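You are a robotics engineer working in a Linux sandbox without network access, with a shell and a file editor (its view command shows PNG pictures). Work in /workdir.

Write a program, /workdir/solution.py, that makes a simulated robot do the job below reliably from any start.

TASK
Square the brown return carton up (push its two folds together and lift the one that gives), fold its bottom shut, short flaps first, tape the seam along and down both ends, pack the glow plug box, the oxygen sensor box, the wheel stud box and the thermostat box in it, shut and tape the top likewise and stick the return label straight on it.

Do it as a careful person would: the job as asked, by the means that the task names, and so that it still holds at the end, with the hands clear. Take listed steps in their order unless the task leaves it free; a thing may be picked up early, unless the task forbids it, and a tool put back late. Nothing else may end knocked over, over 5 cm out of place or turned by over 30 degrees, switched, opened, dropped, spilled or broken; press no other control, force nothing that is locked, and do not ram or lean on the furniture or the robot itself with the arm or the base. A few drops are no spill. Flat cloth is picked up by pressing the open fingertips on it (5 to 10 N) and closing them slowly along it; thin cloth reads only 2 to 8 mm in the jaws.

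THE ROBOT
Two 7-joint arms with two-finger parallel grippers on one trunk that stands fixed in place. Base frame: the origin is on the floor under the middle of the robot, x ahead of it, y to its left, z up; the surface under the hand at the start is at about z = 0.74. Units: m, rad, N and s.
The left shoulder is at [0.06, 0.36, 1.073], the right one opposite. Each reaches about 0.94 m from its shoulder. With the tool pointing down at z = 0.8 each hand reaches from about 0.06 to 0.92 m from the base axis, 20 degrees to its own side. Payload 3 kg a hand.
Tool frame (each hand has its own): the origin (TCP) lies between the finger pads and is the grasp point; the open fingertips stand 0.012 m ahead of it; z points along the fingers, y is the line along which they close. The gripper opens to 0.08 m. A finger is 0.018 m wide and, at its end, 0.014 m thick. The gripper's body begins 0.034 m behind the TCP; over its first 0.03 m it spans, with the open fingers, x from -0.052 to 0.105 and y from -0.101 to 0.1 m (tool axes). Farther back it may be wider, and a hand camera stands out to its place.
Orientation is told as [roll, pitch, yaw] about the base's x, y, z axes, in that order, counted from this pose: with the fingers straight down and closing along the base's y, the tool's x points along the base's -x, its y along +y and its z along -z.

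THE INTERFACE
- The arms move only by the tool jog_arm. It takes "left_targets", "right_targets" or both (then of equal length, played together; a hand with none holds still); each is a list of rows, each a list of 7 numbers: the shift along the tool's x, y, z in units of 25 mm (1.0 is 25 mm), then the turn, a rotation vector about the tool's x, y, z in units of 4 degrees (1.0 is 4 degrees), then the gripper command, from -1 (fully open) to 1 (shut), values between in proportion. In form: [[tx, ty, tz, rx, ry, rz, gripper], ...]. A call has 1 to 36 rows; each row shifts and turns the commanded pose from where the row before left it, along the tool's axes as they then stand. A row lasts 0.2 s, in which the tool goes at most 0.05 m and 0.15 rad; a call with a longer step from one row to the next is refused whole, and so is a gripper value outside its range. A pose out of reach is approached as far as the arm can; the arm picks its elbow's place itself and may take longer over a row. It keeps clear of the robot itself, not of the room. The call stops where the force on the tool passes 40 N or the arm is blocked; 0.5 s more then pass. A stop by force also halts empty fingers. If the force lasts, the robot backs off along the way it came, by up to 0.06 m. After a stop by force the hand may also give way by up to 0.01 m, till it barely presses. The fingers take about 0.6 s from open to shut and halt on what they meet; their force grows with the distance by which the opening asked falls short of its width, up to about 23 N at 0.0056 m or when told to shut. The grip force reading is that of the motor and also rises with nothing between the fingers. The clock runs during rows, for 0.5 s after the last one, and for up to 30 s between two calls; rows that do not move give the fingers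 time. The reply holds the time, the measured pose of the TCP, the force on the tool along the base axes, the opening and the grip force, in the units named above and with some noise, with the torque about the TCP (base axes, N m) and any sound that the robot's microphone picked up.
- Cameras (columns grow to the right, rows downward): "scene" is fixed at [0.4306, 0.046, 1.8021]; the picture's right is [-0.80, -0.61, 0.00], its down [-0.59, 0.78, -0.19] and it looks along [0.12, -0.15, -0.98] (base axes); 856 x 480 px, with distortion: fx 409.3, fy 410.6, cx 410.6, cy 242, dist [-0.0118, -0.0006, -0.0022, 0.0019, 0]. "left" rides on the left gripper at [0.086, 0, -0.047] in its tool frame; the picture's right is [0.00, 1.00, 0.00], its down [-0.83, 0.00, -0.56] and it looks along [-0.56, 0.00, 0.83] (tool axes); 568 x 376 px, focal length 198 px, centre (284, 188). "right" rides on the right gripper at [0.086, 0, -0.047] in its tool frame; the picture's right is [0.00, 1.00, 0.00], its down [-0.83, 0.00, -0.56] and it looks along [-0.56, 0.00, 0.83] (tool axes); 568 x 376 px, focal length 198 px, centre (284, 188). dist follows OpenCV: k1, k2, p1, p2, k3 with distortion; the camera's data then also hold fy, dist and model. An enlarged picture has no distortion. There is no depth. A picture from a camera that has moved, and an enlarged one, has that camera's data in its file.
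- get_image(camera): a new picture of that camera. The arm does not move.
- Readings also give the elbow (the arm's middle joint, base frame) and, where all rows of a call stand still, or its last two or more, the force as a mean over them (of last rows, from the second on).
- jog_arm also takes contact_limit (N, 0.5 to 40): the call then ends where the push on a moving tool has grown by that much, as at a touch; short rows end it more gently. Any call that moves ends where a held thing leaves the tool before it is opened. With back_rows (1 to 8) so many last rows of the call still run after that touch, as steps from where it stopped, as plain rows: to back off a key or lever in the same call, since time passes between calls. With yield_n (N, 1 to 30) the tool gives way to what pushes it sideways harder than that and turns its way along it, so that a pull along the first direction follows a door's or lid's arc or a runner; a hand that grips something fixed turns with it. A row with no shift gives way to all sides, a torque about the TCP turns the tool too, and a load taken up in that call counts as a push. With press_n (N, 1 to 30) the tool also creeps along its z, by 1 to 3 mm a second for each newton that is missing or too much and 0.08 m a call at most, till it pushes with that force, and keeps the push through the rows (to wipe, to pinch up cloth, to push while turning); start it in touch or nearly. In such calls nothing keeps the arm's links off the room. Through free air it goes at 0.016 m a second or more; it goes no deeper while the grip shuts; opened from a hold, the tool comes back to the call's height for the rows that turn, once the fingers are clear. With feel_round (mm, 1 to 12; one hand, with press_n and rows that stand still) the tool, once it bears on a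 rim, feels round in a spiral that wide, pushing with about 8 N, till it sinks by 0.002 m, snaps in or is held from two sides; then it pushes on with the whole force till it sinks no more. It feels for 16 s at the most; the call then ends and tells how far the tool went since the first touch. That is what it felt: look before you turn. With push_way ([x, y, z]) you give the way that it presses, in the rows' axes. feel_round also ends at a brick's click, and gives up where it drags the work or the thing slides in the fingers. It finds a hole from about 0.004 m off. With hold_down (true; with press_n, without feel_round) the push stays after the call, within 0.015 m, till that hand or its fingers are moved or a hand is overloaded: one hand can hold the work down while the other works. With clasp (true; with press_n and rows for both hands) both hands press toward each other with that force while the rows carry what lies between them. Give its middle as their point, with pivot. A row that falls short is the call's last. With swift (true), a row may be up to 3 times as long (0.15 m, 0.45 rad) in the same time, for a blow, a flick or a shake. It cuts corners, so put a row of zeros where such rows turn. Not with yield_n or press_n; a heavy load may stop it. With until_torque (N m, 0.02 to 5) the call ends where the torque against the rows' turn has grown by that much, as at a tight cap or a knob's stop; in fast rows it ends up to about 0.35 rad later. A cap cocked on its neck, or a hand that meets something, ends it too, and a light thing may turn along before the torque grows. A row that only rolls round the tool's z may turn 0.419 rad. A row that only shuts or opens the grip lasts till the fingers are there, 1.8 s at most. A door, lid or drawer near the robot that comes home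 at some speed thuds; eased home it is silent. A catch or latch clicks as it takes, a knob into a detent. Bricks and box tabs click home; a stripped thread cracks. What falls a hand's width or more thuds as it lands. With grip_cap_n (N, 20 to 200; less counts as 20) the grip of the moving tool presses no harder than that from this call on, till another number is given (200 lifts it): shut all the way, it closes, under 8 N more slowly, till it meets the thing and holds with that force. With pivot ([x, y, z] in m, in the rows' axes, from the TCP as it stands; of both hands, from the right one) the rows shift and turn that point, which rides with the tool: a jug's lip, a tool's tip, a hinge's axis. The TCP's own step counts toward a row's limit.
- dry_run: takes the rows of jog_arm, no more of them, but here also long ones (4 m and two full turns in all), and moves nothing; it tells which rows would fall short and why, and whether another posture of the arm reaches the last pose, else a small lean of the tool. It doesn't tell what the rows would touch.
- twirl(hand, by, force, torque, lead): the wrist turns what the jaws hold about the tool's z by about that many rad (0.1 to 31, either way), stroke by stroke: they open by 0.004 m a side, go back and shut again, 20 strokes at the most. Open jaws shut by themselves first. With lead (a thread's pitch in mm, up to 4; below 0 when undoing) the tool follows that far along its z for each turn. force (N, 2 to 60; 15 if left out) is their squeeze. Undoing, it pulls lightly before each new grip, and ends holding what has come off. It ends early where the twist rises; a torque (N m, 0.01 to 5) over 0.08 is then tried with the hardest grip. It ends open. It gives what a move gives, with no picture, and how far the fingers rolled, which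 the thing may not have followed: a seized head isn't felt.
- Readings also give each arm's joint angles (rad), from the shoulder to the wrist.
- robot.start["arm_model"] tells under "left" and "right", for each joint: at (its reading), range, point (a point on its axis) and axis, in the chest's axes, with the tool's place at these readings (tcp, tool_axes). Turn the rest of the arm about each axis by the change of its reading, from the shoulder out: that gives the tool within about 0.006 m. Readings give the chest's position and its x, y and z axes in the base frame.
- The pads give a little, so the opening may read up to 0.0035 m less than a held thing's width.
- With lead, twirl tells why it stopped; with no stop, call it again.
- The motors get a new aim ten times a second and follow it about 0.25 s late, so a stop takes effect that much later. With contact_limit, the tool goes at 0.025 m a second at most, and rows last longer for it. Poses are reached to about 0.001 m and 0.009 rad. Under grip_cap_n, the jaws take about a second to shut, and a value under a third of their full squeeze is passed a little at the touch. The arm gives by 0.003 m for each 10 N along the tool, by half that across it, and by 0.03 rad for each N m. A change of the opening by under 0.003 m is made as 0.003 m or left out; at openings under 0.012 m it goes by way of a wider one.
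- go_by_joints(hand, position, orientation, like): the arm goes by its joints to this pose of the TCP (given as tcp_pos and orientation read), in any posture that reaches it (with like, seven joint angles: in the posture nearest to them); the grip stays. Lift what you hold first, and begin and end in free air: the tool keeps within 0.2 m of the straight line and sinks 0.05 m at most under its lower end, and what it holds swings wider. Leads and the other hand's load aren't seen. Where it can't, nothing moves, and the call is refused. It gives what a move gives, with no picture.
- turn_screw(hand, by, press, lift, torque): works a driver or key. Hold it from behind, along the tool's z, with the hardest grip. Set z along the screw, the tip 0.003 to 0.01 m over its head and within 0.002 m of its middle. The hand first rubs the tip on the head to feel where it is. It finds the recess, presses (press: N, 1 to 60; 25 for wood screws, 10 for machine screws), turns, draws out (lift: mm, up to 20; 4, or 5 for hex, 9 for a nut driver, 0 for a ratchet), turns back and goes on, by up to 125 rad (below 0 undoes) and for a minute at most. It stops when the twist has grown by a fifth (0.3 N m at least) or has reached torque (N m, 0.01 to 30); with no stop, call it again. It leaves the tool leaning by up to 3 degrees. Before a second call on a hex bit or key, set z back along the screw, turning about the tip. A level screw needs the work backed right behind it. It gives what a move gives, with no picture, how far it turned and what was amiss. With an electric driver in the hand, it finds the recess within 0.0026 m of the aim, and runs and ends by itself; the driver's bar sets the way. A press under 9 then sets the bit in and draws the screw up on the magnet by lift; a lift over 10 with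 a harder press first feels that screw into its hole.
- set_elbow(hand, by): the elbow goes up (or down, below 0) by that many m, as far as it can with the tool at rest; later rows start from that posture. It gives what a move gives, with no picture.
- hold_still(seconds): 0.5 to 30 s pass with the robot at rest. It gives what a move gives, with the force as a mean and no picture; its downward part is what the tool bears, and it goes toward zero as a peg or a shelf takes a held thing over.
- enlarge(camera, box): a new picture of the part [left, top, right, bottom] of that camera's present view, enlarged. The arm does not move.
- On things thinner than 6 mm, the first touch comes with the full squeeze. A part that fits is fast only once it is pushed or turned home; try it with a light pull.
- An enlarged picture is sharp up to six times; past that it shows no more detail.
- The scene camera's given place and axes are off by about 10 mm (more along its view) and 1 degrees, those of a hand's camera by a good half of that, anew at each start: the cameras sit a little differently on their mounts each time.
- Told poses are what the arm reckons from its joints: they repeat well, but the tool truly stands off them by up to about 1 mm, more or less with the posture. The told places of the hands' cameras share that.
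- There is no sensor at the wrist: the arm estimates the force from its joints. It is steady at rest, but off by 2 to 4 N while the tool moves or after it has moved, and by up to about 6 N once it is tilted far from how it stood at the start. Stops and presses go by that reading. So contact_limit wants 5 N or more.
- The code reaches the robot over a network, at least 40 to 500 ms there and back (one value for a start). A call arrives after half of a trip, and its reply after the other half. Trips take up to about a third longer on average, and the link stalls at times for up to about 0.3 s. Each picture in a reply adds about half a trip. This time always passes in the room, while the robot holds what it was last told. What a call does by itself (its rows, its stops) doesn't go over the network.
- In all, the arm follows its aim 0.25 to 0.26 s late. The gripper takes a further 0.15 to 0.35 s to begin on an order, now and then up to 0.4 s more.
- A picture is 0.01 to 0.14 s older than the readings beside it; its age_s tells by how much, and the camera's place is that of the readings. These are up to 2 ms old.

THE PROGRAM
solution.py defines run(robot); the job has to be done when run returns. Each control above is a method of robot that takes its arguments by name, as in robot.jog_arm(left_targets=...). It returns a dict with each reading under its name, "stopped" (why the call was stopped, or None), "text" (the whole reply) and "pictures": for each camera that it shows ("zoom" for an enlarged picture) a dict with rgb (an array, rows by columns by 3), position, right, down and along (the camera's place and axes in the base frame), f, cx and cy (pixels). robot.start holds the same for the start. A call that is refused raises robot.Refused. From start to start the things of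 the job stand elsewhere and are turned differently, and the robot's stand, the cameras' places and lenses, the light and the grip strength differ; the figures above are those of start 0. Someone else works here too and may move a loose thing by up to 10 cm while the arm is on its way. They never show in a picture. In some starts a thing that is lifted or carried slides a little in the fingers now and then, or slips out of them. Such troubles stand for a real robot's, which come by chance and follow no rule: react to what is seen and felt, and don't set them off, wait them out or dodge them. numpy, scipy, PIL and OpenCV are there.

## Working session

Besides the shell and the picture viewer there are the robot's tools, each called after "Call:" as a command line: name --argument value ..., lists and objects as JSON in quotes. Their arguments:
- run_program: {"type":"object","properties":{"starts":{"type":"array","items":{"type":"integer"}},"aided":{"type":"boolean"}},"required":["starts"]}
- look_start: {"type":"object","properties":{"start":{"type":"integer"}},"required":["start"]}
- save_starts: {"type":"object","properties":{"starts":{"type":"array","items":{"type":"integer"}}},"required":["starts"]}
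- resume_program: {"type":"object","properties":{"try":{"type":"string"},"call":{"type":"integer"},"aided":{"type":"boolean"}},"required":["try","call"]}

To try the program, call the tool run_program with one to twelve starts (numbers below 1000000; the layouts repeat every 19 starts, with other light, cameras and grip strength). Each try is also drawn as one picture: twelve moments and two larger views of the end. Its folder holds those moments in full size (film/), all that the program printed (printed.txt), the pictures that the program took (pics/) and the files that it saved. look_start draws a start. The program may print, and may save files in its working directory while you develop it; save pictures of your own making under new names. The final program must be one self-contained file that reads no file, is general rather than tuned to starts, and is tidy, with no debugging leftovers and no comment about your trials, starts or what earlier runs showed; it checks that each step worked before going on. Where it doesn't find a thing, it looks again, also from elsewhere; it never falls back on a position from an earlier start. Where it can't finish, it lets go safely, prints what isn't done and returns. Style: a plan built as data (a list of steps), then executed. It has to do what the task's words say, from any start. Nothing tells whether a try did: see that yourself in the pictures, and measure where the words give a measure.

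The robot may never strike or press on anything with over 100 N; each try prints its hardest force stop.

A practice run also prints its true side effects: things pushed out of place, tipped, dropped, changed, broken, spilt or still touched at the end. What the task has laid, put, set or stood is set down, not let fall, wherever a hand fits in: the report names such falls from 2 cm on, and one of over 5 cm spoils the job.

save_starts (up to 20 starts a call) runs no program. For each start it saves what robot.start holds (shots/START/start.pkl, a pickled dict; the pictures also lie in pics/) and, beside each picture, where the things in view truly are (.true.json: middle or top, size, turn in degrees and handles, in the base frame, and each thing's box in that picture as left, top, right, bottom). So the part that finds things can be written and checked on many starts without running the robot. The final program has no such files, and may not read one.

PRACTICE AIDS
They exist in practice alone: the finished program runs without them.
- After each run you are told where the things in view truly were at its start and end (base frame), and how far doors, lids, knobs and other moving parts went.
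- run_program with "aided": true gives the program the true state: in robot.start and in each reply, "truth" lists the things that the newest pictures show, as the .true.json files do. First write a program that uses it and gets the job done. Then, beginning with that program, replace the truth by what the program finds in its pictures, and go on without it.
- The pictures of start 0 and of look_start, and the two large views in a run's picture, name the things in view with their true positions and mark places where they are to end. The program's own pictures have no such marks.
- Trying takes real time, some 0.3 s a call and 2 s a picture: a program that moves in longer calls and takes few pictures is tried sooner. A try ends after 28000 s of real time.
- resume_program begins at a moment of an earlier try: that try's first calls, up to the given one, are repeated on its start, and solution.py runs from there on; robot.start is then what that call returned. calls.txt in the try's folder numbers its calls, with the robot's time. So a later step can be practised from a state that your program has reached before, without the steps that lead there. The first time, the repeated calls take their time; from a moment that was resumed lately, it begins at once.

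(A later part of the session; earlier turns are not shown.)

```bash
cd /workdir; cat src/c_4things.py
```

```text
# ---------------------------------------------------------------- taking things and setting them down


def grip(job, hand, grasp, widths, force=GENTLE):
    """Comes down on a thing from just above, grips it and lifts it a little."""
    arms = job.arms
    arms.move(**{hand: grasp}, step=0.012, contact_limit=10)
    keep(job, hand, 'grasp')
    arms.move(**{hand: grasp.opened(0.0)}, grip_cap_n=force)
    say(job, 'grip', [hand])
    if not any(-0.004 < arms.gap(hand) - width < 0.003 for width in widths):
        raise Trouble('the fingers did not get a proper hold')
    job.taken_from[hand] = grasp
    arms.move(**{hand: grasp.opened(0.0).raised(0.03)}, step=0.01)


def set_down(job, hand, pose, height):
    arms = job.arms
    arms.travel(height, **{hand: pose.opened(0.0).raised(0.025)}, step=0.03)
    arms.move(**{hand: pose.opened(0.0)}, step=0.005, contact_limit=9, must=False)
    say(job, 'set down', [hand])
    arms.move(**{hand: arms.aim[hand].opened(pose.gap)})
    del job.taken_from[hand]
    away = arms.aim[hand].backed(0.035 if abs(pose.R[2, 1]) > sin(25) else 0.0)
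    arms.move(**{hand: [away, away.raised(0.1)]}, step=0.025)


def hover_over_box(job, name, *styles):
    """Brings the left hand over a box and makes sure that it is still there; gives the grasp for it."""
    arms, seen = job.arms, None
    park(job, 'right')
    for _ in range(5):
        grasp, room = best_grasp(job.boxes[name], around(job, name), *styles)
        if room < 0:
            raise Trouble(f'there is no room to take the {name}')
        above = grasp.raised(0.07).opened(OPEN)
        if seen and np.linalg.norm(above.p - arms.aim['left'].p) < 0.01 and np.linalg.norm(rotvec(above.R.T @ arms.aim['left'].R)) < 8 * D:
            return grasp
        arms.travel(0.25, left=above)
        seen = find_box(look(job, 'left'), name, job.boxes[name].frame.o)
        check(job, name, seen, 'hover room %.0f' % (room * 1000))
        if seen is None:
            break
        job.boxes[name] = seen
    locate_box(job, name)
    raise Trouble(f'the {name} was not where it had been seen')


def make_room(job):
    """Sets aside the boxes that are in the way of the work or too close to be taken; for that the open carton gives way if it must."""
    sweep, packing = whole_sweep(job), job.state == 'top wide open'
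    for _ in range(8):
        name = next_to_move(job, sweep)
        if name is None:
            break
        if packing and best_grasp(job.boxes[name], around(job, name), *ANY_GRASP)[1] < 0.004:
            tow_carton(job, spot_away_from(job, name))
        grasp = hover_over_box(job, name, *ANY_GRASP)
        there, pose = free_spot(job, name, grasp, sweep)
        grip(job, 'left', grasp, there.size)
        set_down(job, 'left', pose, CARRYING['left'] if packing else there.size[2] + 0.1)
        job.boxes[name] = there
        locate_box(job, name)
    else:
        raise Trouble('the boxes are still in the way')
    if packing and not agree(job.carton, job.station, play=3):
        tow_carton(job, job.station)


def pack(job, name):
    """Sets a box down in the first row of the carton that has room; at the ends the hand rolls to clear the rim."""
    if name not in job.boxes:
        return
    arms, berth = job.arms, BERTHS[name]
    grasp = hover_over_box(job, name, berth[:2])
    size = job.boxes[name].size
    grip(job, 'left', grasp, size)
    width = arms.gap('left')
    mishap(job, name)
    for y, roll in berth.rows:
        def at(z, share, gap=None):
            return inside_pose(job.carton, berth.x, y * share, z, berth.pitch, roll * share, gap)

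        down = FLOOR * (2 if roll else 1) + size[2] * cos(roll) + width / 2 * sin(abs(roll)) + 0.0015
        arms.travel(0.26, left=at(0.26, 0), step=0.03)
        keep(job, 'left', 'held')
        arms.move(left=[at(0.2, 0.3), at(down + 0.07, 1)], step=0.02)
        arms.move(left=at(down, 1), step=0.008, contact_limit=12, must=False)
        reached = arms.pose('left').p[2] - TABLE
        say(job, 'in %.0f' % ((reached - down) * 1000), ['left'])
        if reached - down + size[2] < 0.086:
            for gap in (width + 0.008, width + 0.024) if roll else (width + 0.009,):
                arms.move(left=at(reached, 1, gap))
        arms.move(left=[at(down + 0.07, 1), at(0.25, 0)], step=0.02)
        if not arms.holds('left'):
            del job.taken_from['left']
            locate_box(job, name)
            break
    if name in job.boxes:
        raise Trouble(f'the {name} is not in the carton')


# ---------------------------------------------------------------- the tape

def turn_elbow_out(job):
    """Brings the right arm into the one posture from which it reaches all of the tape's way."""
    arms = job.arms
    arms.straighten('right')
    arms.travel(0.2, right=arms.pose_at('right', WAY_TO_TAPING[0]))
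    for angles in WAY_TO_TAPING:
        arms.take_posture('right', angles)


def gun_in_place(job, play):
    """The tape gun, if it lies about in its place."""
    view = look_at(job, 'right', job.gun.at(-0.02, 0), 0.27, job.gun.yaw, 0)
    guns = (find_gun(view, spot) for spot in hub_spots(view))
    return next((gun for gun in guns if gun and agree(gun, job.gun, play=play)), None)


def take_gun(job):
    turn_elbow_out(job)
    for _ in range(4):
        seen = gun_in_place(job, 5)
        check(job, 'tape gun', seen, 'hover')
        if seen:
            job.arms.move(right=[gun_grasp(seen).raised(0.09), gun_grasp(seen).raised(0.05)])
            job.gun_away = True
            return grip(job, 'right', gun_grasp(seen), [0.023], FIRM)
        locate_gun(job)
    raise Trouble('the tape gun is not where it seems to be')


def guide_gun(job, *way, step=0.008):
    """Moves the roller through spots (y, z, tilt); tells whether tape was heard coming off."""
    job.arms.move(right=[gun_pose(job.carton, *spot) for spot in way], step=step, swing=0.07)
    return 'rip' in job.arms.heard


def tape_wall(job, side, start, end, tilt):
    """Presses the roller on an end wall till the tape takes, and rolls it from one height to another."""
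    def roll_to(z, depth, step):
        return guide_gun(job, (side * (LENGTH + ROLLER_RADIUS - depth), z, tilt), step=step)

    roll_to(start, -0.012, 0.012)
    free = job.arms.force('right')
    for depth in np.arange(-0.005, 0.018, 0.0025):
        took = roll_to(start, depth, 0.004)
        if took or side * (job.arms.force('right') - free) @ job.carton.R[:, 1] > 6:
            break
    log('  wall d=%.1f F=%.1f' % (depth * 1000, side * (job.arms.force('right') - free) @ job.carton.R[:, 1]), took)
    took |= roll_to(start, depth + 0.002, 0.004)
    return [took, roll_to(end, depth + 0.003, 0.006)]


def tape_seam(job, rim, start, end):
    """Rolls along the seam in short stretches, keeping up the pressure."""
    arms = job.arms
    z = rim + ROLLER_RADIUS + 0.012
    guide_gun(job, (start, z, 10))
    free = arms.force('right')[2]
    z -= bear_down(job, TAPE_FORCE, 0.03, 'right')['right']
    took = []
    for y in np.linspace(start, end, 4)[1:]:
        z -= np.clip((TAPE_FORCE - arms.force('right')[2] + free) / 3500, -0.002, 0.002)
        took.append(guide_gun(job, (y, z, 10), step=0.006))
        log('  seam z=%.1f F=%.1f' % ((z - rim - ROLLER_RADIUS) * 1000, arms.force('right')[2] - free), took[-1], end='')
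    log()
    return took


def hold_carton(job, pose):
    job.arms.move(left=pose.raised(0.008), step=0.008)
    bear_down(job, 11, 0.025, 'left')
    say(job, 'hold', ['left'])


def run_strip(job, rim, way_back):
    """Rolls the tape on; tells whether it took everywhere. Meanwhile way_back is kept filled with the moves that lead out again."""
    arms, carton, top, wall = job.arms, job.carton, rim + ROLLER_RADIUS, LENGTH + ROLLER_RADIUS

    def legs(*spots):
        return [{'right': gun_pose(carton, *spot)} for spot in spots]

    guide_gun(job, (-wall - 0.04, rim - 0.03, -50), step=0.02)
    mishap(job, 1)
    say(job, 'beside', ['right'])
    took = tape_wall(job, -1, rim - 0.042, rim - 0.006, -50)
    if not any(took):
        return False
    guide_gun(job, (-wall - 0.004, rim + 0.002, -50), (-wall, top + 0.012, -25))
    way_back[:0] = legs((-wall - 0.06, rim + 0.04, 0))
    took += tape_seam(job, rim, -0.116, -0.035)
    ways = [pinning_way(carton, rim, *spot) for spot in PINNING]
    arms.move(left=[seam_pose(carton, rim + 0.04), ways[0][0]])
    mishap(job, 2)
    took += tape_seam(job, rim, -0.035, 0.116)
    guide_gun(job, (0.120, top + 0.01, 10), (wall, top + 0.007, 40), (wall + 0.01, rim + 0.004, 70))
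    way_back[:0] = [{'left': PARK['left']}] + legs((wall + 0.12, rim + 0.02, 70), (wall + 0.05, rim + 0.05, 55), (0.08, rim + 0.04, 10))
    *over, pin = next((way for way in ways if arms.reaches(left=way + [way[-1].raised(-0.01)])), ways[-1])
    way_back[:0] = legs((wall + 0.015, rim + 0.006, 70)) + [{'left': pose} for pose in over[-2::-1]]
    arms.move(left=over)
    hold_carton(job, pin)
    took += tape_wall(job, 1, rim - 0.008, rim - 0.043, 70)
    guide_gun(job, (wall + 0.015, rim - 0.043, 70))
    log('  took', np.int32(took))
    mishap(job, 3)
    return all(took)


def tape(job, end):
    """Runs one strip up the right end wall, along the seam and down the left end wall, while the left hand holds the carton."""
    if job.state in job.taped:
        return
    true_up(job, end)
    take_gun(job)
    arms, carton, rim, way_back = job.arms, job.carton, RIM[end], []
    home, beside = gun_grasp(job.gun), gun_pose(carton, -0.256, 0.06, -15)
    aside = home.moved(carton.R @ [0, min(0, -0.44 - carton.local(home.p)[1]), 0.035]).opened(0.0)
    arms.travel(rim + 0.13, left=seam_pose(carton, rim + 0.08))
    arms.raise_elbow('left')
    hold_carton(job, seam_pose(carton, rim))
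    mishap(job, 0, arc('right', aside, beside, 0))
    arms.move(right=arc('right', aside, beside, 0), step=0.03, swing=0.14)
    try:
        if run_strip(job, rim, way_back):
            job.taped.add(end + ' taped')
    finally:
        for leg in way_back:
            arms.move(**leg, step=0.025, swing=0.09, must=False)
        if arms.holds('right'):
            arms.move(right=arc('right', beside, aside, 0), step=0.03, swing=0.12)
            set_down(job, 'right', home, 0)
            job.gun_away = gun_in_place(job, 2.5) is None
    if job.gun_away or end + ' taped' not in job.taped:
        raise Trouble('the tape gun is not in its place' if job.gun_away else 'the tape did not take all along')
    arms.straighten('right')


# ---------------------------------------------------------------- a tape gun that has slipped

def obstacles(job):
    end = job.state.split()[0]
    return job.things() + [Block(job.carton, (2 * WIDTH + 0.01, 2 * LENGTH + 0.01, RIM[end] + (0.005 if end + ' taped' in job.taped else 0.06)))]


def suits(job, pose):
    """Whether the right hand can come to this pose."""
    poses = [pose, pose.backed(0.05), pose.backed(0.05).raised(0.06)]
    return (wrist_room('right', pose) > 15 and reach_room('right', pose) > 0.015 and clearance(poses, obstacles(job)) > 0.007
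            and hand_points(pose)[:, 2].min() > TABLE)


def locate_fallen_gun(job):
    def find(_, spot):
        views = [close_up(job, 'right', look_at(job, 'right', spot, 0.42, *side), spot, 0.22) for side in ((0, 15), (60, -10), (-50, -10))]
        return find_fallen_gun(views, spot)
    return locate(job, 'tape gun', 'right', job.gun.toward(job.carton, 0.3).o, red_spots, find, 0.4)


def clear_height(job, start, goal, load, most):
    """The least height, up to so much over the ends, at which the right hand takes a load (points in its frame) past everything."""
    def room(way):
        return room_for(np.vstack([np.vstack([PALM, load]) @ pose.R.T + pose.p for pose in way]), obstacles(job))

    heights = max(start.p[2], goal.p[2]) - TABLE + np.arange(0.03, most, 0.04)
    return next((height for height in heights if room(arc('right', start, goal, height, 10)[1:-1]) > min(0.015, room([start]))), None)


def move_gun(job, grasp, goal, height):
    job.arms.travel(0.36, right=grasp.backed(0.05))
    grip(job, 'right', grasp, np.arange(0.022, 0.061, 0.005), FIRM)
    set_down(job, 'right', goal, height)


def turn_gun_over(job, gun, grasp):
    """Lifts the gun by its handle's end till it hangs, takes it to its place and lets it sink there with the hub up."""
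    arms, yaw = job.arms, 180 * (grasp.R[:, 1] @ gun.R[:, 1] < 0)
    places = [job.gun.shifted(0, y, by) for by in (0, -20, 20, -40, 40, -60, 60) for y in (0, -0.06)]
    place = next((place for place in places if suits(job, laying_pose(place, yaw, 0).opened(0.046))), None)
    if place is None:
        raise Trouble('there is no room to turn the tape gun over')
    arms.travel(0.36, right=grasp.backed(0.05))
    grip(job, 'right', grasp, [0.023])
    foot, hanging = gun.p + gun.R @ [ROLLER[0], HANDLE_END[1], 0], axes(-UP, grasp.R[:, 1])
    rise = Rotation.align_vectors([UP], [grasp.p - foot])[0].as_rotvec()
    up = [within_reach('right', Pose(foot + turn(rise * share) @ (grasp.p - foot), hanging)) for share in (0.25, 0.5, 0.75, 1)]
    down = [within_reach('right', laying_pose(place, yaw, angle)) for angle in range(90, -1, -10)]
    height = clear_height(job, up[-1], down[0], lattice([-0.06, 0.06], [-0.07, 0.07], [0.1, 0.2, 0.29]), 0.3) or 0.58
    arms.move(right=up, step=0.02)
    arms.travel(height, right=within_reach('right', down[0].raised(0.025)), step=0.02)
    arms.move(right=down, step=0.015)
    say(job, 'laid', ['right'])
    arms.move(right=down[-1].opened(0.046))
    lift_hands(job, 0.1, 'right')


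def nudge_gun(job, pose, goal):
    job.arms.travel(0.36, right=pose.raised(0.02))
    job.arms.move(right=pose, step=0.008)
    sunk = bear_down(job, 10, 0.03, 'right')['right']
    job.arms.move(right=goal.raised(-sunk), step=0.008)
    say(job, 'nudged', ['right'])
    lift_hands(job, 0.05, 'right')


def lying_frame(gun):
    """The spot and heading of a gun, if it lies flat with its hub up."""
    return Frame(gun.p, np.arctan2(gun.R[1, 0], gun.R[0, 0]) / D) if gun.R[2, 2] > cos(12) and gun.p[2] < TABLE + 0.04 else None


def way_home(job, gun):
    """The action that brings a gun from this pose to its place, with its arguments, if there is room for any."""
    lying, moves = lying_frame(gun), []
    if lying and suits(job, gun_grasp(lying)):
        moves.append((gun_grasp(lying), gun_grasp(job.gun)))
    back = wrap(job.gun.yaw - np.arctan2(gun.R[1, 0], gun.R[0, 0]) / D)
    for grasp in (grasp for grasp in grasps_across(gun, ROLL, gun.R[:, 2], 0.04, OPEN) if suits(job, grasp)):
        moves += [(grasp, tipped_pose(gun, grasp, job.gun, back + by)) for by in sorted(range(-90, 91, 30), key=abs)]
    for grasp, goal in moves:
        load = (GUN_POINTS @ gun.R.T + gun.p - grasp.p) @ grasp.R
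        height = suits(job, goal) and clear_height(job, grasp, goal, load, 0.05 if job.carton.local(gun.p)[1] < -LENGTH else 0.3)
        if height:
            return move_gun, grasp, goal, height
    return next(((turn_gun_over, gun, grasp) for grasp in grasps_across(gun, HANDLE_END, gun.R[:, 1], 0, 0.046) if suits(job, grasp)), None)


def way_into_the_open(job, gun):
    """The action that draws a hemmed-in gun along the table, by a pinch or else by the fingertips on its roll."""
    def room(way):
        return room_for(GUN_POINTS @ gun.R.T + gun.p + way, obstacles(job))

    def merit(way):
        x, y, _ = gun.p + way
        return (min(room(way), 0.08) + 0.1 * bool(room(way) > 0.01 and way_home(job, gun.moved(way))) - 0.2 * np.linalg.norm(gun.p + way - job.gun.o)
                - 5 * max(0, job.front + 0.1 - x, job.ends['right'] + 0.1 - y, 5 * (min(room(0), 0.01) - room(way / 2))))

    face = gun.R[:, 2]
    top = gun.p + gun.R @ ROLL + UP * (0.053 * np.hypot(*face[:2]) + 0.028 * abs(face[2]) + 0.012)
    leans = [turn(turn(UP * side * D) @ EX * lean * D) @ upright(yaw)
             for lean in (0, 20, 35) for side in range(0, 360 if lean else 1, 45) for yaw in (0, 45, -45, 90, -90, 135)]
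    holds = grasps_across(gun, ROLL, face, 0.04, OPEN) + grasps_across(gun, HANDLE_END, face, 0, 0.065)
    holds += grasps_across(gun, HANDLE, gun.R[:, 1], 0, 0.046) + [Pose(top - R[:, 2] * TIP, R, 0.0) for R in leans]
    ways = sorted((turn(UP * yaw * D) @ EX * far for yaw in range(0, 360, 30) for far in (0.07, 0.15)), key=merit, reverse=True)
    for way, hold in product(ways[:8], [hold for hold in holds if suits(job, hold)]):
        if suits(job, hold.moved(way)):
            return (move_gun, hold, hold.moved(way), 0) if hold.gap else (nudge_gun, hold, hold.moved(way))
    raise Trouble('the hand does not get at the tape gun')


def fetch_gun(job):
    """Finds the tape gun after it has slipped, and lays it back in its place."""
    for _ in range(7):
        gun = locate_fallen_gun(job)
        if lying_frame(gun) and agree(lying_frame(gun), job.gun, play=2.5):
            job.gun_away = False
            return
        action, *arguments = way_home(job, gun) or way_into_the_open(job, gun)
        log('  ', action.__name__, arguments[0].gap, len(arguments) > 2 and round(arguments[2], 2))
        action(job, *arguments)
        job.arms.straighten('right')
    raise Trouble('the tape gun is not back in its place')


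# ---------------------------------------------------------------- the label

def take_label(job):
    arms = job.arms
    locate_label(job)
    label = job.label
    arms.travel(0.25, left=label_pose(label, -0.10, 0.2, 0.024))
    arms.move(left=label_pose(label, -0.07, 0.082, 0.024), step=0.02)
    arms.move(left=label_pose(label, -0.040, 0.075, 0.024), step=0.008)
    arms.move(left=label_pose(label, -0.038, 0.091, 0.024), step=0.005)
    arms.move(left=label_pose(label, -0.038, 0.091, 0.0), grip_cap_n=FIRM)
    say(job, 'label', ['left'])
    arms.move(left=[label_pose(label, x, z, 0.0) for x, z in ((-0.048, 0.1), (-0.06, 0.13))], step=0.005)
    arms.move(left=label_pose(label, -0.06, 0.22, 0.0), step=0.012)


def dab(job, spot, x, y):
    """Presses a spot of the label down with the right hand's fingertips."""
    job.arms.move(right=[job.arms.aim['right'].at_height(LID + 0.04), dab_pose(spot, x, y, LID + 0.025), dab_pose(spot, x, y, LID + 0.005)], step=0.015)
    sunk = bear_down(job, 8, 0.016, 'right')
    say(job, 'dab %.1f' % (sunk['right'] * 1000))


def lay_label(job, spot):
    """Lays the label's free end on the spot, pins it there and lets go of the other end."""
    arms = job.arms
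    arms.travel(0.25, left=label_pose(spot, -0.004, LID + 0.11, 0.0), step=0.025)
    arms.move(left=label_pose(spot, -0.004, LID + 0.075, 0.0), step=0.01)
    arms.move(left=[label_pose(spot, x, LID + z, 0.0, tilt) for x, z, tilt in ((-0.022, 0.05, 43), (-0.031, 0.03, 46))], step=0.004)
    job.label_laid = True
    arms.travel(0.25, right=dab_pose(spot, 0.1, 0, LID + 0.06))
    dab(job, spot, 0.042, 0)
    arms.move(left=label_pose(spot, -0.027, LID + 0.035, 0.014, 46))
    arms.move(left=label_pose(spot, -0.085, LID + 0.033, 0.014, 46), step=0.004)


def stick_label(job):
    """Lays the label along the near flap, presses all of it down and checks that it lies straight."""
    spot = job.carton.shifted(-0.043, 0.006, -90)
    if not job.label_laid:
        take_label(job)
        lay_label(job, spot)
    park(job, 'left')
    bring(job, LID + 0.05, right=dab_pose(spot, 0.01, 0, LID + 0.04))
    for x, y in ((0.01, 0), (-0.02, 0), (-0.045, 0.02), (-0.045, -0.02), (0.045, -0.02), (0.045, 0.02)):
        dab(job, spot, x, y)
    middle = spot.at(0, 0, LID)
    seen = find_label(close_up(job, 'right', look_at(job, 'right', middle, 0.42), middle, 0.13), middle, LID)
    log('label', seen and (np.round(spot.local(seen.o) * 1000), round(wrap(seen.yaw - spot.yaw, 180), 1)))
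    job.label_laid = seen is not None
    if seen is None or abs(wrap(seen.yaw - spot.yaw, 180)) > 7:
        raise Trouble('the label does not lie straight on the carton')
```

```bash
cd /workdir; cat src/c_9plan.py src/z_dev.py src/t0.py src/t8.py src/t7.py src/tid.py
```

```text
# ---------------------------------------------------------------- the plan

TRIES = 10
Step = namedtuple('Step', 'name action arguments result')
PLAN = [
    Step('check the cameras', calibrate, (), None),
    Step('find the things', survey, (), None),
    Step('choose where to work', lay_out_work, (), None),
    Step('square the carton up', square_up, (), 'tube'),
    Step('stand it bottom up', stand_up, (MIDDLE_TO_FLAP_END,), 'bottom open'),
    Step('fold the short bottom flaps', fold_short_flaps, ('bottom', -25, 150, 10), 'bottom half shut'),
    Step('fold the long bottom flaps', fold_long_bottom_flaps, (), 'bottom folded'),
    Step('tape the bottom', tape, ('bottom',), 'bottom taped'),
    Step('lay the carton on its side', lay_down, (), 'on its side'),
    Step('stand it on its bottom', stand_up, (MIDDLE_TO_SHUT,), 'top open'),
    Step('open the top wide', splay_flaps, (), 'top wide open'),
    *(Step('pack the ' + name, pack, (name,), 'top wide open') for name in BOXES),
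    Step('fold the short top flaps', fold_short_flaps, ('top', -58, 108, 1), 'top half shut'),
    Step('fold the far top flap', fold_far_top_flap, (), 'one flap left'),
    Step('fold the near top flap', fold_near_top_flap, (), 'top folded'),
    Step('tape the top', tape, ('top',), 'top taped'),
    Step('stick the label on', stick_label, (), 'top taped'),
]


def way_out(hand, pose):
    """Up from the work; a hand that lies flat first draws back along its fingers."""
    back = pose.backed(0.05 if pose.R[2, 2] > -cos(40) else 0.0)
    return [back, within_reach(hand, back.at_height(max(back.p[2] - TABLE, 0.33)))]


def let_go(job):
    """Backs the hands out of the work, puts back what they still hold and parks them, the one on its own side first."""
    arms = job.arms
    arms.resync()
    carrying = [hand for hand in job.taken_from if arms.holds(hand)]
    ways = {hand: way_out(hand, arms.aim[hand]) for hand in SIDE if hand not in carrying}
    arms.move(**{hand: arms.aim[hand].opened(arms.gap(hand) + 0.025 if arms.holds(hand) else None) for hand in ways}, must=False)
    if not arms.move(**ways, step=0.02, must=False):
        for hand in 2 * list(ways):
            arms.move(**{hand: ways[hand][-1].moved(EY * 0.04 * SIDE[hand])}, step=0.02, must=False)
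    for hand in carrying:
        set_down(job, hand, job.taken_from[hand], max(arms.aim[hand].p[2] - TABLE, CARRYING[hand]))
    job.taken_from.clear()
    for hand in sorted(SIDE, key=lambda hand: -SIDE[hand] * arms.aim[hand].p[1]):
        arms.straighten(hand)
        park(job, hand)


def carry_out(job, step, before, failures):
    if failures:
        let_go(job)
    if job.gun_away and (failures < 4 or 'top taped' not in job.taped):
        fetch_gun(job)
    if not step.result:
        return step.action(job)
    if failures and before == 'flat':
        locate_blank(job)
    elif failures:
        see_carton(job, before, step.result)
    make_room(job)
    if job.state == before or step.action in (tape, fold_short_flaps, splay_flaps):
        job.arms.straighten(*SIDE)
        step.action(job, *step.arguments)
        see_carton(job, *({before, step.result} - {'flat'}))
    if job.state != step.result:
        raise Trouble('the carton is as it was')


def attempt(job, step):
    before = job.state
    for failures in range(TRIES):
        try:
            carry_out(job, step, before, failures)
            return True
        except (Trouble, job.robot.Refused) as trouble:
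            print(f'{step.name}: {trouble}')
            log('TROUBLE', trouble)
            tired(job, step, trouble)
            snap(job, f'trouble{job.robot.n}', (job.carton or Frame((0.6, -0.1), 0)).at(0, 0, 0.1), 0.7, show=('carton', 'box', 'gun'))
    return False


def run(robot):
    job = Job(robot)
    for number, step in enumerate(PLAN):
        if not attempt(job, step):
            print('Not done: ' + '; '.join(step.name for step in PLAN[number:]))
            try:
                let_go(job)
            except (Trouble, robot.Refused) as trouble:
                print(f'The hands are not parked: {trouble}')
            return
    print('Not done: put the tape gun back' if job.gun_away else 'The carton is packed, taped and labelled.')


# ---------------------------------------------------------------- DEV
import pickle, traceback
ARM_MODEL = {'left': {'axis': [[0.0, 0.0, -1.0], [0.2298, 0.9732, 0.0], [0.0344, -0.0081, -0.9994], [0.309, 0.9511, 0.0029], [-0.8424, 0.2722, 0.4651], [0.3071, 0.9517, -0.0007], [0.0015, 0.0003, 1.0]], 'point': [[0.06, 0.36, 0.0], [0.06, 0.36, 0.0], [0.0491, 0.3626, 0.3158], [0.1275, 0.3371, 0.3187], [0.4874, 0.2205, 0.2132], [0.4874, 0.2205, 0.2132], [0.571, 0.1934, 0.106]], 'at': [0.23178, -0.03543, 0.08238, 2.08986, 0.00419, 1.08839, 0.31398], 'tcp': [0.5709, 0.1934, 0.006], 'tool_axes': [[-1.0, -0.0018, 0.0015], [-0.0018, 1.0, -0.0003], [-0.0015, -0.0003, -1.0]]}, 'right': {'axis': [[0.0, 0.0, 1.0], [-0.0637, 0.998, 0.0], [-0.1539, -0.0098, 0.988], [-0.1337, 0.991, -0.011], [0.8572, 0.1101, -0.5032], [-0.1268, 0.9919, 0.001], [-0.0025, 0.0007, -1.0]], 'point': [[0.06, -0.36, 0.0], [0.06, -0.36, 0.0], [0.0114, -0.3631, 0.3122], [0.0921, -0.3521, 0.3249], [0.4623, -0.3035, 0.203], [0.4623, -0.3035, 0.203], [0.5493, -0.2922, 0.0958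]], 'at': [0.0637, -0.15481, 0.07121, 2.25252, 0.01379, 1.04598, 0.12689], 'tcp': [0.5491, -0.2922, -0.0042], 'tool_axes': [[-1.0, -0.0002, 0.0025], [-0.0002, 1.0, 0.0007], [-0.0025, 0.0007, -1.0]]}}
KEEP = True
def log(*a, **k):
    with open('log.txt', 'a') as f: print(*a, file=f, **k)
class Spy:
    """Counts calls, logs moves."""
    def __init__(s, robot): s._r = robot; s.n = 0; s.Refused = robot.Refused; s.start = dict(robot.start); s.start.setdefault('arm_model', ARM_MODEL); s.truth = {}; s.k = 0; s.read = {}; s.tag = ''; s.note(robot.start)
    def note(s, o):
        for t in o.get('truth') or []:
            n = t['name'].replace('brown return ', ''); old = s.truth.get(n); s.truth[n] = t
            if old and 'centre' in t and (n == 'carton' and not s.tag.startswith(('square', 'stand', 'lay')) or 'carton' not in n) and not any(0.001 < r.get(h+'_finger_gap', 0) and r[h+'_gripper_force'] > 8 for h in SIDE for r in (o, s.read)) and 'label' not in s.tag and np.linalg.norm(np.subtract(t['centre'], old['centre'])) > 0.012 and not ('box' in n and t['centre'][1] < -0.06):
                log(f'#{s.n}   MOVED', n, np.int32(np.subtract(t['centre'], old['centre'])*1000), round(t['yaw']-old['yaw']))
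    def __getattr__(s, name):
        def call(**kw):
            try: o = getattr(s._r, name)(**kw)
            except s.Refused as e: log('   REFUSED', name, str(e)[:200]); raise
            s.n += 1; s.note(o); s.last = o
            if 'left_tcp_pos' in o: s.read = o
            if name in ('get_image', 'enlarge') and KEEP:
                d = {k: v for k, v in {**s.read, **o}.items() if k != 'pictures'}; (p,) = o['pictures'].values(); d['pic'] = dict(p, rgb=cv2.imencode('.png', p['rgb'])[1]); d['kw'] = kw; d['all'] = dict(s.truth); d['tag'] = s.tag
                pickle.dump(d, open(f'p{s.n:04d}.pkl', 'wb'))
            extra = [l for l in o['text'].split('\n') if l and not l.startswith(('t:', 'left_', 'right_', 'chest', 'stops so', 'left joints allow', 'right joints allow', 'every row', 'heard: rip'))]
            if extra and name not in ('get_image', 'enlarge', 'set_elbow'): log(f'#{s.n}   !{name}', ' | '.join(x.split('; the commanded')[0].replace('the force on the tool', 'F').replace('(the readings are from after the stop)', '') for x in extra)[:200])
            return o
        return call
def say(job, tag, hands=('left', 'right')):
    A = job.arms; s = f'#{job.robot.n} t={A.now["t"]:.0f} {tag}'
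    for h in hands:
        e = (A.pose(h).p-A.aim[h].p)*1000
        s += f' | {h[0]} e={np.round(e).astype(int).tolist()} F={np.round(A.force(h)).astype(int).tolist()} g={A.gap(h)*1000:.1f}' + (f'/{A.now[h+"_gripper_force"]:.0f}' if 0.001 < A.gap(h) < 0.07 else '')
    log(s.replace(', ', ','), '@@', *[np.round(A.now[h+'_joint angles'], 1).tolist() for h in hands])
def snap(job, name=None, at=None, size=0.5, cam='scene', show=('carton',)):
    R = job.robot
    o = R.get_image(camera=cam); p = o['pictures'][cam]; T = o.get('truth') or []
    if at is not None and name:
        d = at-p['position']; z = d@p['along']; u, v = p['cx']+p['f']*(d@p['right'])/z, p['cy']+p['f']*(d@p['down'])/z; half = p['f']*size/2/z; H, W = p['rgb'].shape[:2]
        p = R.enlarge(camera=cam, box=[int(x) for x in (max(0, u-half*W/H), max(0, v-half), min(W, u+half*W/H), min(H, v+half))])['pictures']['zoom']
    if name: cv2.imwrite(name+'.png', p['rgb'][:, :, ::-1] if cam == 'scene' else p['rgb'][::-1, ::-1, ::-1])
    s = []
    for t in T:
        n = t['name']
        if not any(w in n for w in show) or 'feeder' in n or ('inside' in n and 'inside' not in show): continue
        if 'now' in t:
            if abs(t['now']) > 2.5 and not n.endswith(('back wall', 'right wall')): s.append(''.join(w[0] for w in n.split()[3:])+'=%.0f' % t['now'])
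        else:
            c = np.array(t.get('centre') or t['top']); c = job.carton.local(c) if getattr(job, 'carton', None) else c
            if c[1] < 0.2 or 'box' not in n or 'all' in show: s.append(f"{n.replace('brown return ', '').replace('carton in', 'in').split()[0]}={np.round(c*1000).astype(int).tolist()}/{t['yaw']:.0f}/{t.get('tilt', '')}")
    log(f'#{R.n}   S', name or '', ' '.join(sorted(s)).replace(', ', ','))
def keep(job, hand, tag):
    R = job.robot; t = R.tag; R.tag = tag; R.get_image(camera=hand); R.tag = t; p = job.arms.pose(hand)
    for n, t in R.truth.items():
        if n in BOXES or 'gun' in n:
            d = (np.array(t['centre'])-p.p) @ p.R*1000
            if np.linalg.norm(d) < 70:
                if tag == 'grasp': R.rel = d
                elif np.abs(d-R.rel).max() > 4: log(f'#{R.n}   SLID', n, np.round(d-R.rel), 'tilt', t.get('tilt'))
def mark(job): log('RESUME', job.robot.n, 't=%.1f' % job.arms.now['t']); pickle.dump({k: plain(v) for k, v in vars(job).items() if k not in ('robot', 'arms', 'overview')}, open(f'job{job.robot.n}.pkl', 'wb'))
def plain(v):
    if isinstance(v, Frame): return f'Frame({v.o[:2].tolist()}, {float(v.yaw)})'
    if isinstance(v, Block): return f'Block({plain(v.frame)}, {v.size.tolist()}, {v.lean})'
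    if isinstance(v, Pose): return f'Pose({v.p.tolist()}, np.array({v.R.tolist()}), {v.gap})'
    if isinstance(v, np.ndarray): return f'np.array({v.tolist()})'
    if isinstance(v, tuple): return '(' + ''.join(plain(x) + ', ' for x in v) + ')'
    if isinstance(v, np.floating): return repr(float(v))
    if isinstance(v, dict): return '{' + ', '.join(f'{k!r}: {plain(x)}' for k, x in v.items()) + '}'
    return repr(v)
def check(job, name, found, note):
    t = job.robot.truth.get({'tape gun': 'red tape gun', 'flat carton': 'carton'}.get(name, name)); f = getattr(found, 'frame', found)
    s = f'#{job.robot.n}   see {name} {note or ""}'
    if f is None: return log(s, 'NONE')
    if isinstance(f, Pose): return log(s, 'from home', np.int32(job.gun.local(f.p)*1000), 'yaw %.0f tilt %.0f' % (np.arctan2(f.R[1, 0], f.R[0, 0])/D, np.arccos(f.R[2, 2])/D), t and ('err', np.int32((f.p-t['centre'])*1000).tolist(), t['tilt']))
    if note == 'packed': return log(s, t and (np.round(f.local(np.array(t['centre']))*1000), round(wrap(t['yaw']-f.yaw, 90)), t.get('tilt')))
    if name in BOXES and tuple(found.size) != BOXES[name]: s += ' FACE'
    if t:
        e = (f.o[:2]-t['centre'][:2])*1000; dy = wrap(f.yaw-t['yaw'], 90)
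        if note == 'packed': s += f" z={(t['centre'][2]-TABLE)*1000:.0f} tilt={t.get('tilt', '')}"
        if np.abs(e).max() > 3 or abs(dy) > 3 or note == 'packed' or 'FACE' in s: log(s, 'err', np.round(e), round(dy))
    elif note == 'packed' or 'FACE' in s: log(s)
def check_carton(job, state, carton=None, share=0, skew=0, angles=0):
    T = job.robot.truth; M = job.robot.__dict__.setdefault('fits', [])
    if carton is None:
        log([s for st, s, _ in M if st == state][0], 'fits', [('*' if st == state else '') + '%.3f' % sh for st, _, sh in M]); M.clear(); return
    s = f'#{job.robot.n}   {state}: {np.round(job.station.local(carton.o)[:2]*1000)} {carton.yaw-job.station.yaw:.0f} skew {skew*1000:.0f}'
    t = T.get('carton inside')
    if t:
        s += f" err {np.round((carton.o[:2]-(t.get('centre') or t['top'])[:2])*1000)} {wrap(carton.yaw-t['yaw'], 90):.1f} | "
        s += ' '.join(''.join(w[0] for w in n.split()[1:])+'=%.0f' % t['now'] for n, t in sorted(T.items()) if 'now' in t and abs(t['now']) > 2.5 and not n.endswith(('back wall', 'right wall')) and not ('top' in state and 'bottom' in n))
    M.append((state, s, share))
def tired(job, step, trouble):
    M = job.robot.__dict__.setdefault('fits', [])
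    if M: log('  fits', [(st, round(sh, 3)) for st, _, sh in M], M[0][1]); M.clear()
    key = step.name, str(trouble)[:22]; job.robot.seen = getattr(job.robot, '__dict__').get('seen', []) + [key]
    if job.robot.seen.count(key) >= 4 and 'left the tool' not in str(trouble): raise RuntimeError('TIRED')
_print = print
def print(*a, **k):
    if 'file' in k or a[0].startswith(('Not', 'The')): _print(*a, **k)
STATE = None
def run(robot):
    job = Job(Spy(robot))
    if STATE:
        for k, v in STATE.items(): setattr(job, k, eval(v))
    try: script(job)
    except Exception: log(traceback.format_exc()[-500:]); snap(job, 'fail', (job.carton or Frame((0.6, -0.1), 0)).at(0, 0, 0.1), 0.7, show=('carton', 'box', 'gun'))
    log('END', job.robot.n, 't=%.0f' % job.arms.now['t'])
def steps(job, first=0, last=99):
    for k, step in list(enumerate(PLAN))[first:last]:
        log('==', k, step.name, end=' '); mark(job); job.robot.tag = step.name
        if not attempt(job, step): let_go(job); raise Trouble('GAVE UP')
MISHAPS = []
def mishap(job, k, way=None):
    key = (job.state.split()[0], k); arms = job.arms
    if MISHAPS and MISHAPS[0] == key:
        MISHAPS.pop(0); rng = np.random.default_rng(job.robot.n); hand = 'right'
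        if way: arms.move(right=way[:rng.integers(2, 6)], step=0.03, swing=0.14)
        if k in BOXES:
            hand = 'left'; x, y = [(0.115, 0.165), (0.115, 0.165), (-0.1, 0.185), (0.0, 0.215)][rng.integers(4)]
            if job.carton.at(x, y)[0] < job.front + 0.06: x, y = 0, 0.215
            arms.travel(0.24, left=inside_pose(job.carton, x, y, 0.23, 20))
        arms.move(**{hand: arms.aim[hand].opened(OPEN)}); arms.wait(1); raise Trouble('INJECTED %s %s: the held thing left the tool' % key)
def script(job): steps(job)
def script(job):
    rng = np.random.default_rng(int(abs(job.robot.start['pictures']['scene']['position'][0])*1e6))
    MISHAPS.extend([('bottom', 0), ('top', list(BOXES)[rng.integers(4)]), ('top', int([0, 0, 1, 1, 2, 3][rng.integers(6)]))])
    steps(job)
def script(job):
    arms = job.arms; wall = LENGTH + ROLLER_RADIUS; v = [1, 8, 10, 13, 5].index(start_id(job)); log('variant', v)
    park(job, 'left')
    for c, g in ((Frame((0.485, -0.238), 1), Frame((0.46, -0.59), 6)), (Frame((0.555, -0.2), 7), Frame((0.68, -0.66), 28)), (Frame((0.575, -0.22), 7), Frame((0.63, -0.54), -17)), (Frame((0.635, -0.16), 7), Frame((0.8, -0.61), 0))):
        turn_elbow_out(job)
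        bring(job, right=lookout_pose('right', g.at(-0.02, 0), 0.27, g.yaw, 0))
        arms.move(right=[gun_grasp(g).raised(0.09), gun_grasp(g).raised(0.056)])
        if v == 3: arms.now = job.robot.set_elbow(hand='right', by=0.08)
        q0 = np.round(arms.joints('right'), 1), round(arms.now['right_elbow'][2], 2)
        via = [(-wall - 0.09, 0.08, -25), (-wall - 0.06, 0.13, -25), (-wall - 0.1, 0.06, -5), (-wall - 0.09, 0.08, -50), (-wall - 0.09, 0.13, -50)][v]
        arms.travel(0.085, right=gun_pose(c, *via), step=0.03)
        q1 = np.round(arms.joints('right'), 1)
        arms.move(right=gun_pose(c, -wall - 0.04, 0.073, -50), step=0.02, swing=0.07, must=False)
        log(*q0, q1, np.round(arms.joints('right'), 1))
        arms.move(right=gun_pose(c, -0.2, 0.2, 0), must=False)
IDS = {0: (0.4306, 0.046), 1: (0.4748, 0.2234), 2: (0.2494, 0.2952), 3: (0.0142, 0.4328), 4: (0.2901, -0.0374), 5: (0.356, -0.0436), 6: (0.2742, 0.1583), 7: (0.139, 0.1573), 8: (0.5834, -0.3735), 9: (0.2205, 0.3118), 10: (0.506, -0.0597), 11: (0.1852, -0.0632), 12: (0.391, 0.097), 13: (0.5066, -0.2815), 14: (0.423, 0.1032), 15: (0.275, 0.0082), 16: (0.5302, 0.1412), 17: (0.2817, 0.143), 18: (0.4383, -0.0606)}
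def start_id(job): p = job.robot.start["pictures"]["scene"]["position"][:2]; return min(IDS, key=lambda s: np.abs(np.subtract(IDS[s], p)).sum())
```

```bash
cd /workdir; cat dev/A dev/OV; for s in 197 203 211; do echo "#### $s"; grep -n "took" runs/102_start$s/log.txt | tail -2; done; ls runs/102_start197 | head -30 | tr '\n' ' '; ls runs/102_start197/film
```

```text
#!/bin/bash
# A run call before after : log lines around a call number
f=$(ls -d /workdir/runs/*_start$1 | tail -1)/log.txt
n=$(awk -v c=$2 '{ if (match($0,/^#[0-9]+/)) { v=substr($0,2,RLENGTH-1)+0; if (v>=c) {print NR; exit} } }' $f)
echo "--- $1"; sed -n "$((n-${3:-4}>0?n-${3:-4}:1)),$((n+${4:-4}))p" $f | grep -v "^TROUBLE a" | sed 's/, /,/g' | cut -c1-${W:-210}
#!/bin/bash
cd /workdir; dev/LL | grep -E "^#####|TROUBLE|END|SLID|MOVED|REFUSED|!|^label|Error|_gun|from home|by joints" | grep -vE "heard: snap|TROUBLE a (move|swing)|MOVED red" | sed 's/ out of reach, approached as far as the arm can//;s/(1 is at the shoulder)//;s/ by as much as was asked//;s/!jog_arm //;s/see tape gun  from home//;s/  */ /g' | cut -c1-130
#### 197
53:  took [1 1 1 1 1 1 1 1 1 1]
122:  took [1 1 1 1 1 1 1 1 1 1]
#### 203
57:  took [1 1 1 1 1 1 1 1 1 1]
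126:  took [1 1 1 1 1 1 1 1 1 1]
#### 211
58:  took [1 1 1 1 1 1 1 1 1 1]
128:  took [1 1 1 1 1 1 1 1 1 1]
calls.txt fail.png film film.png job1.pkl job130.pkl job154.pkl job169.pkl job184.pkl job21.pkl job426.pkl job444.pkl job46.pkl job473.pkl job495.pkl job588.pkl job616.pkl job645.pkl job706.pkl job720.pkl job739.pkl job757.pkl log.txt p0004.pkl p0005.pkl p0008.pkl p0009.pkl p0012.pkl p0013.pkl p0016.pkl 00_0s.png
01_49s.png
02_99s.png
03_202s.png
04_330s.png
05_511s.png
06_702s.png
07_866s.png
08_1028s.png
09_1326s.png
10_1571s.png
11_1594s.png
```

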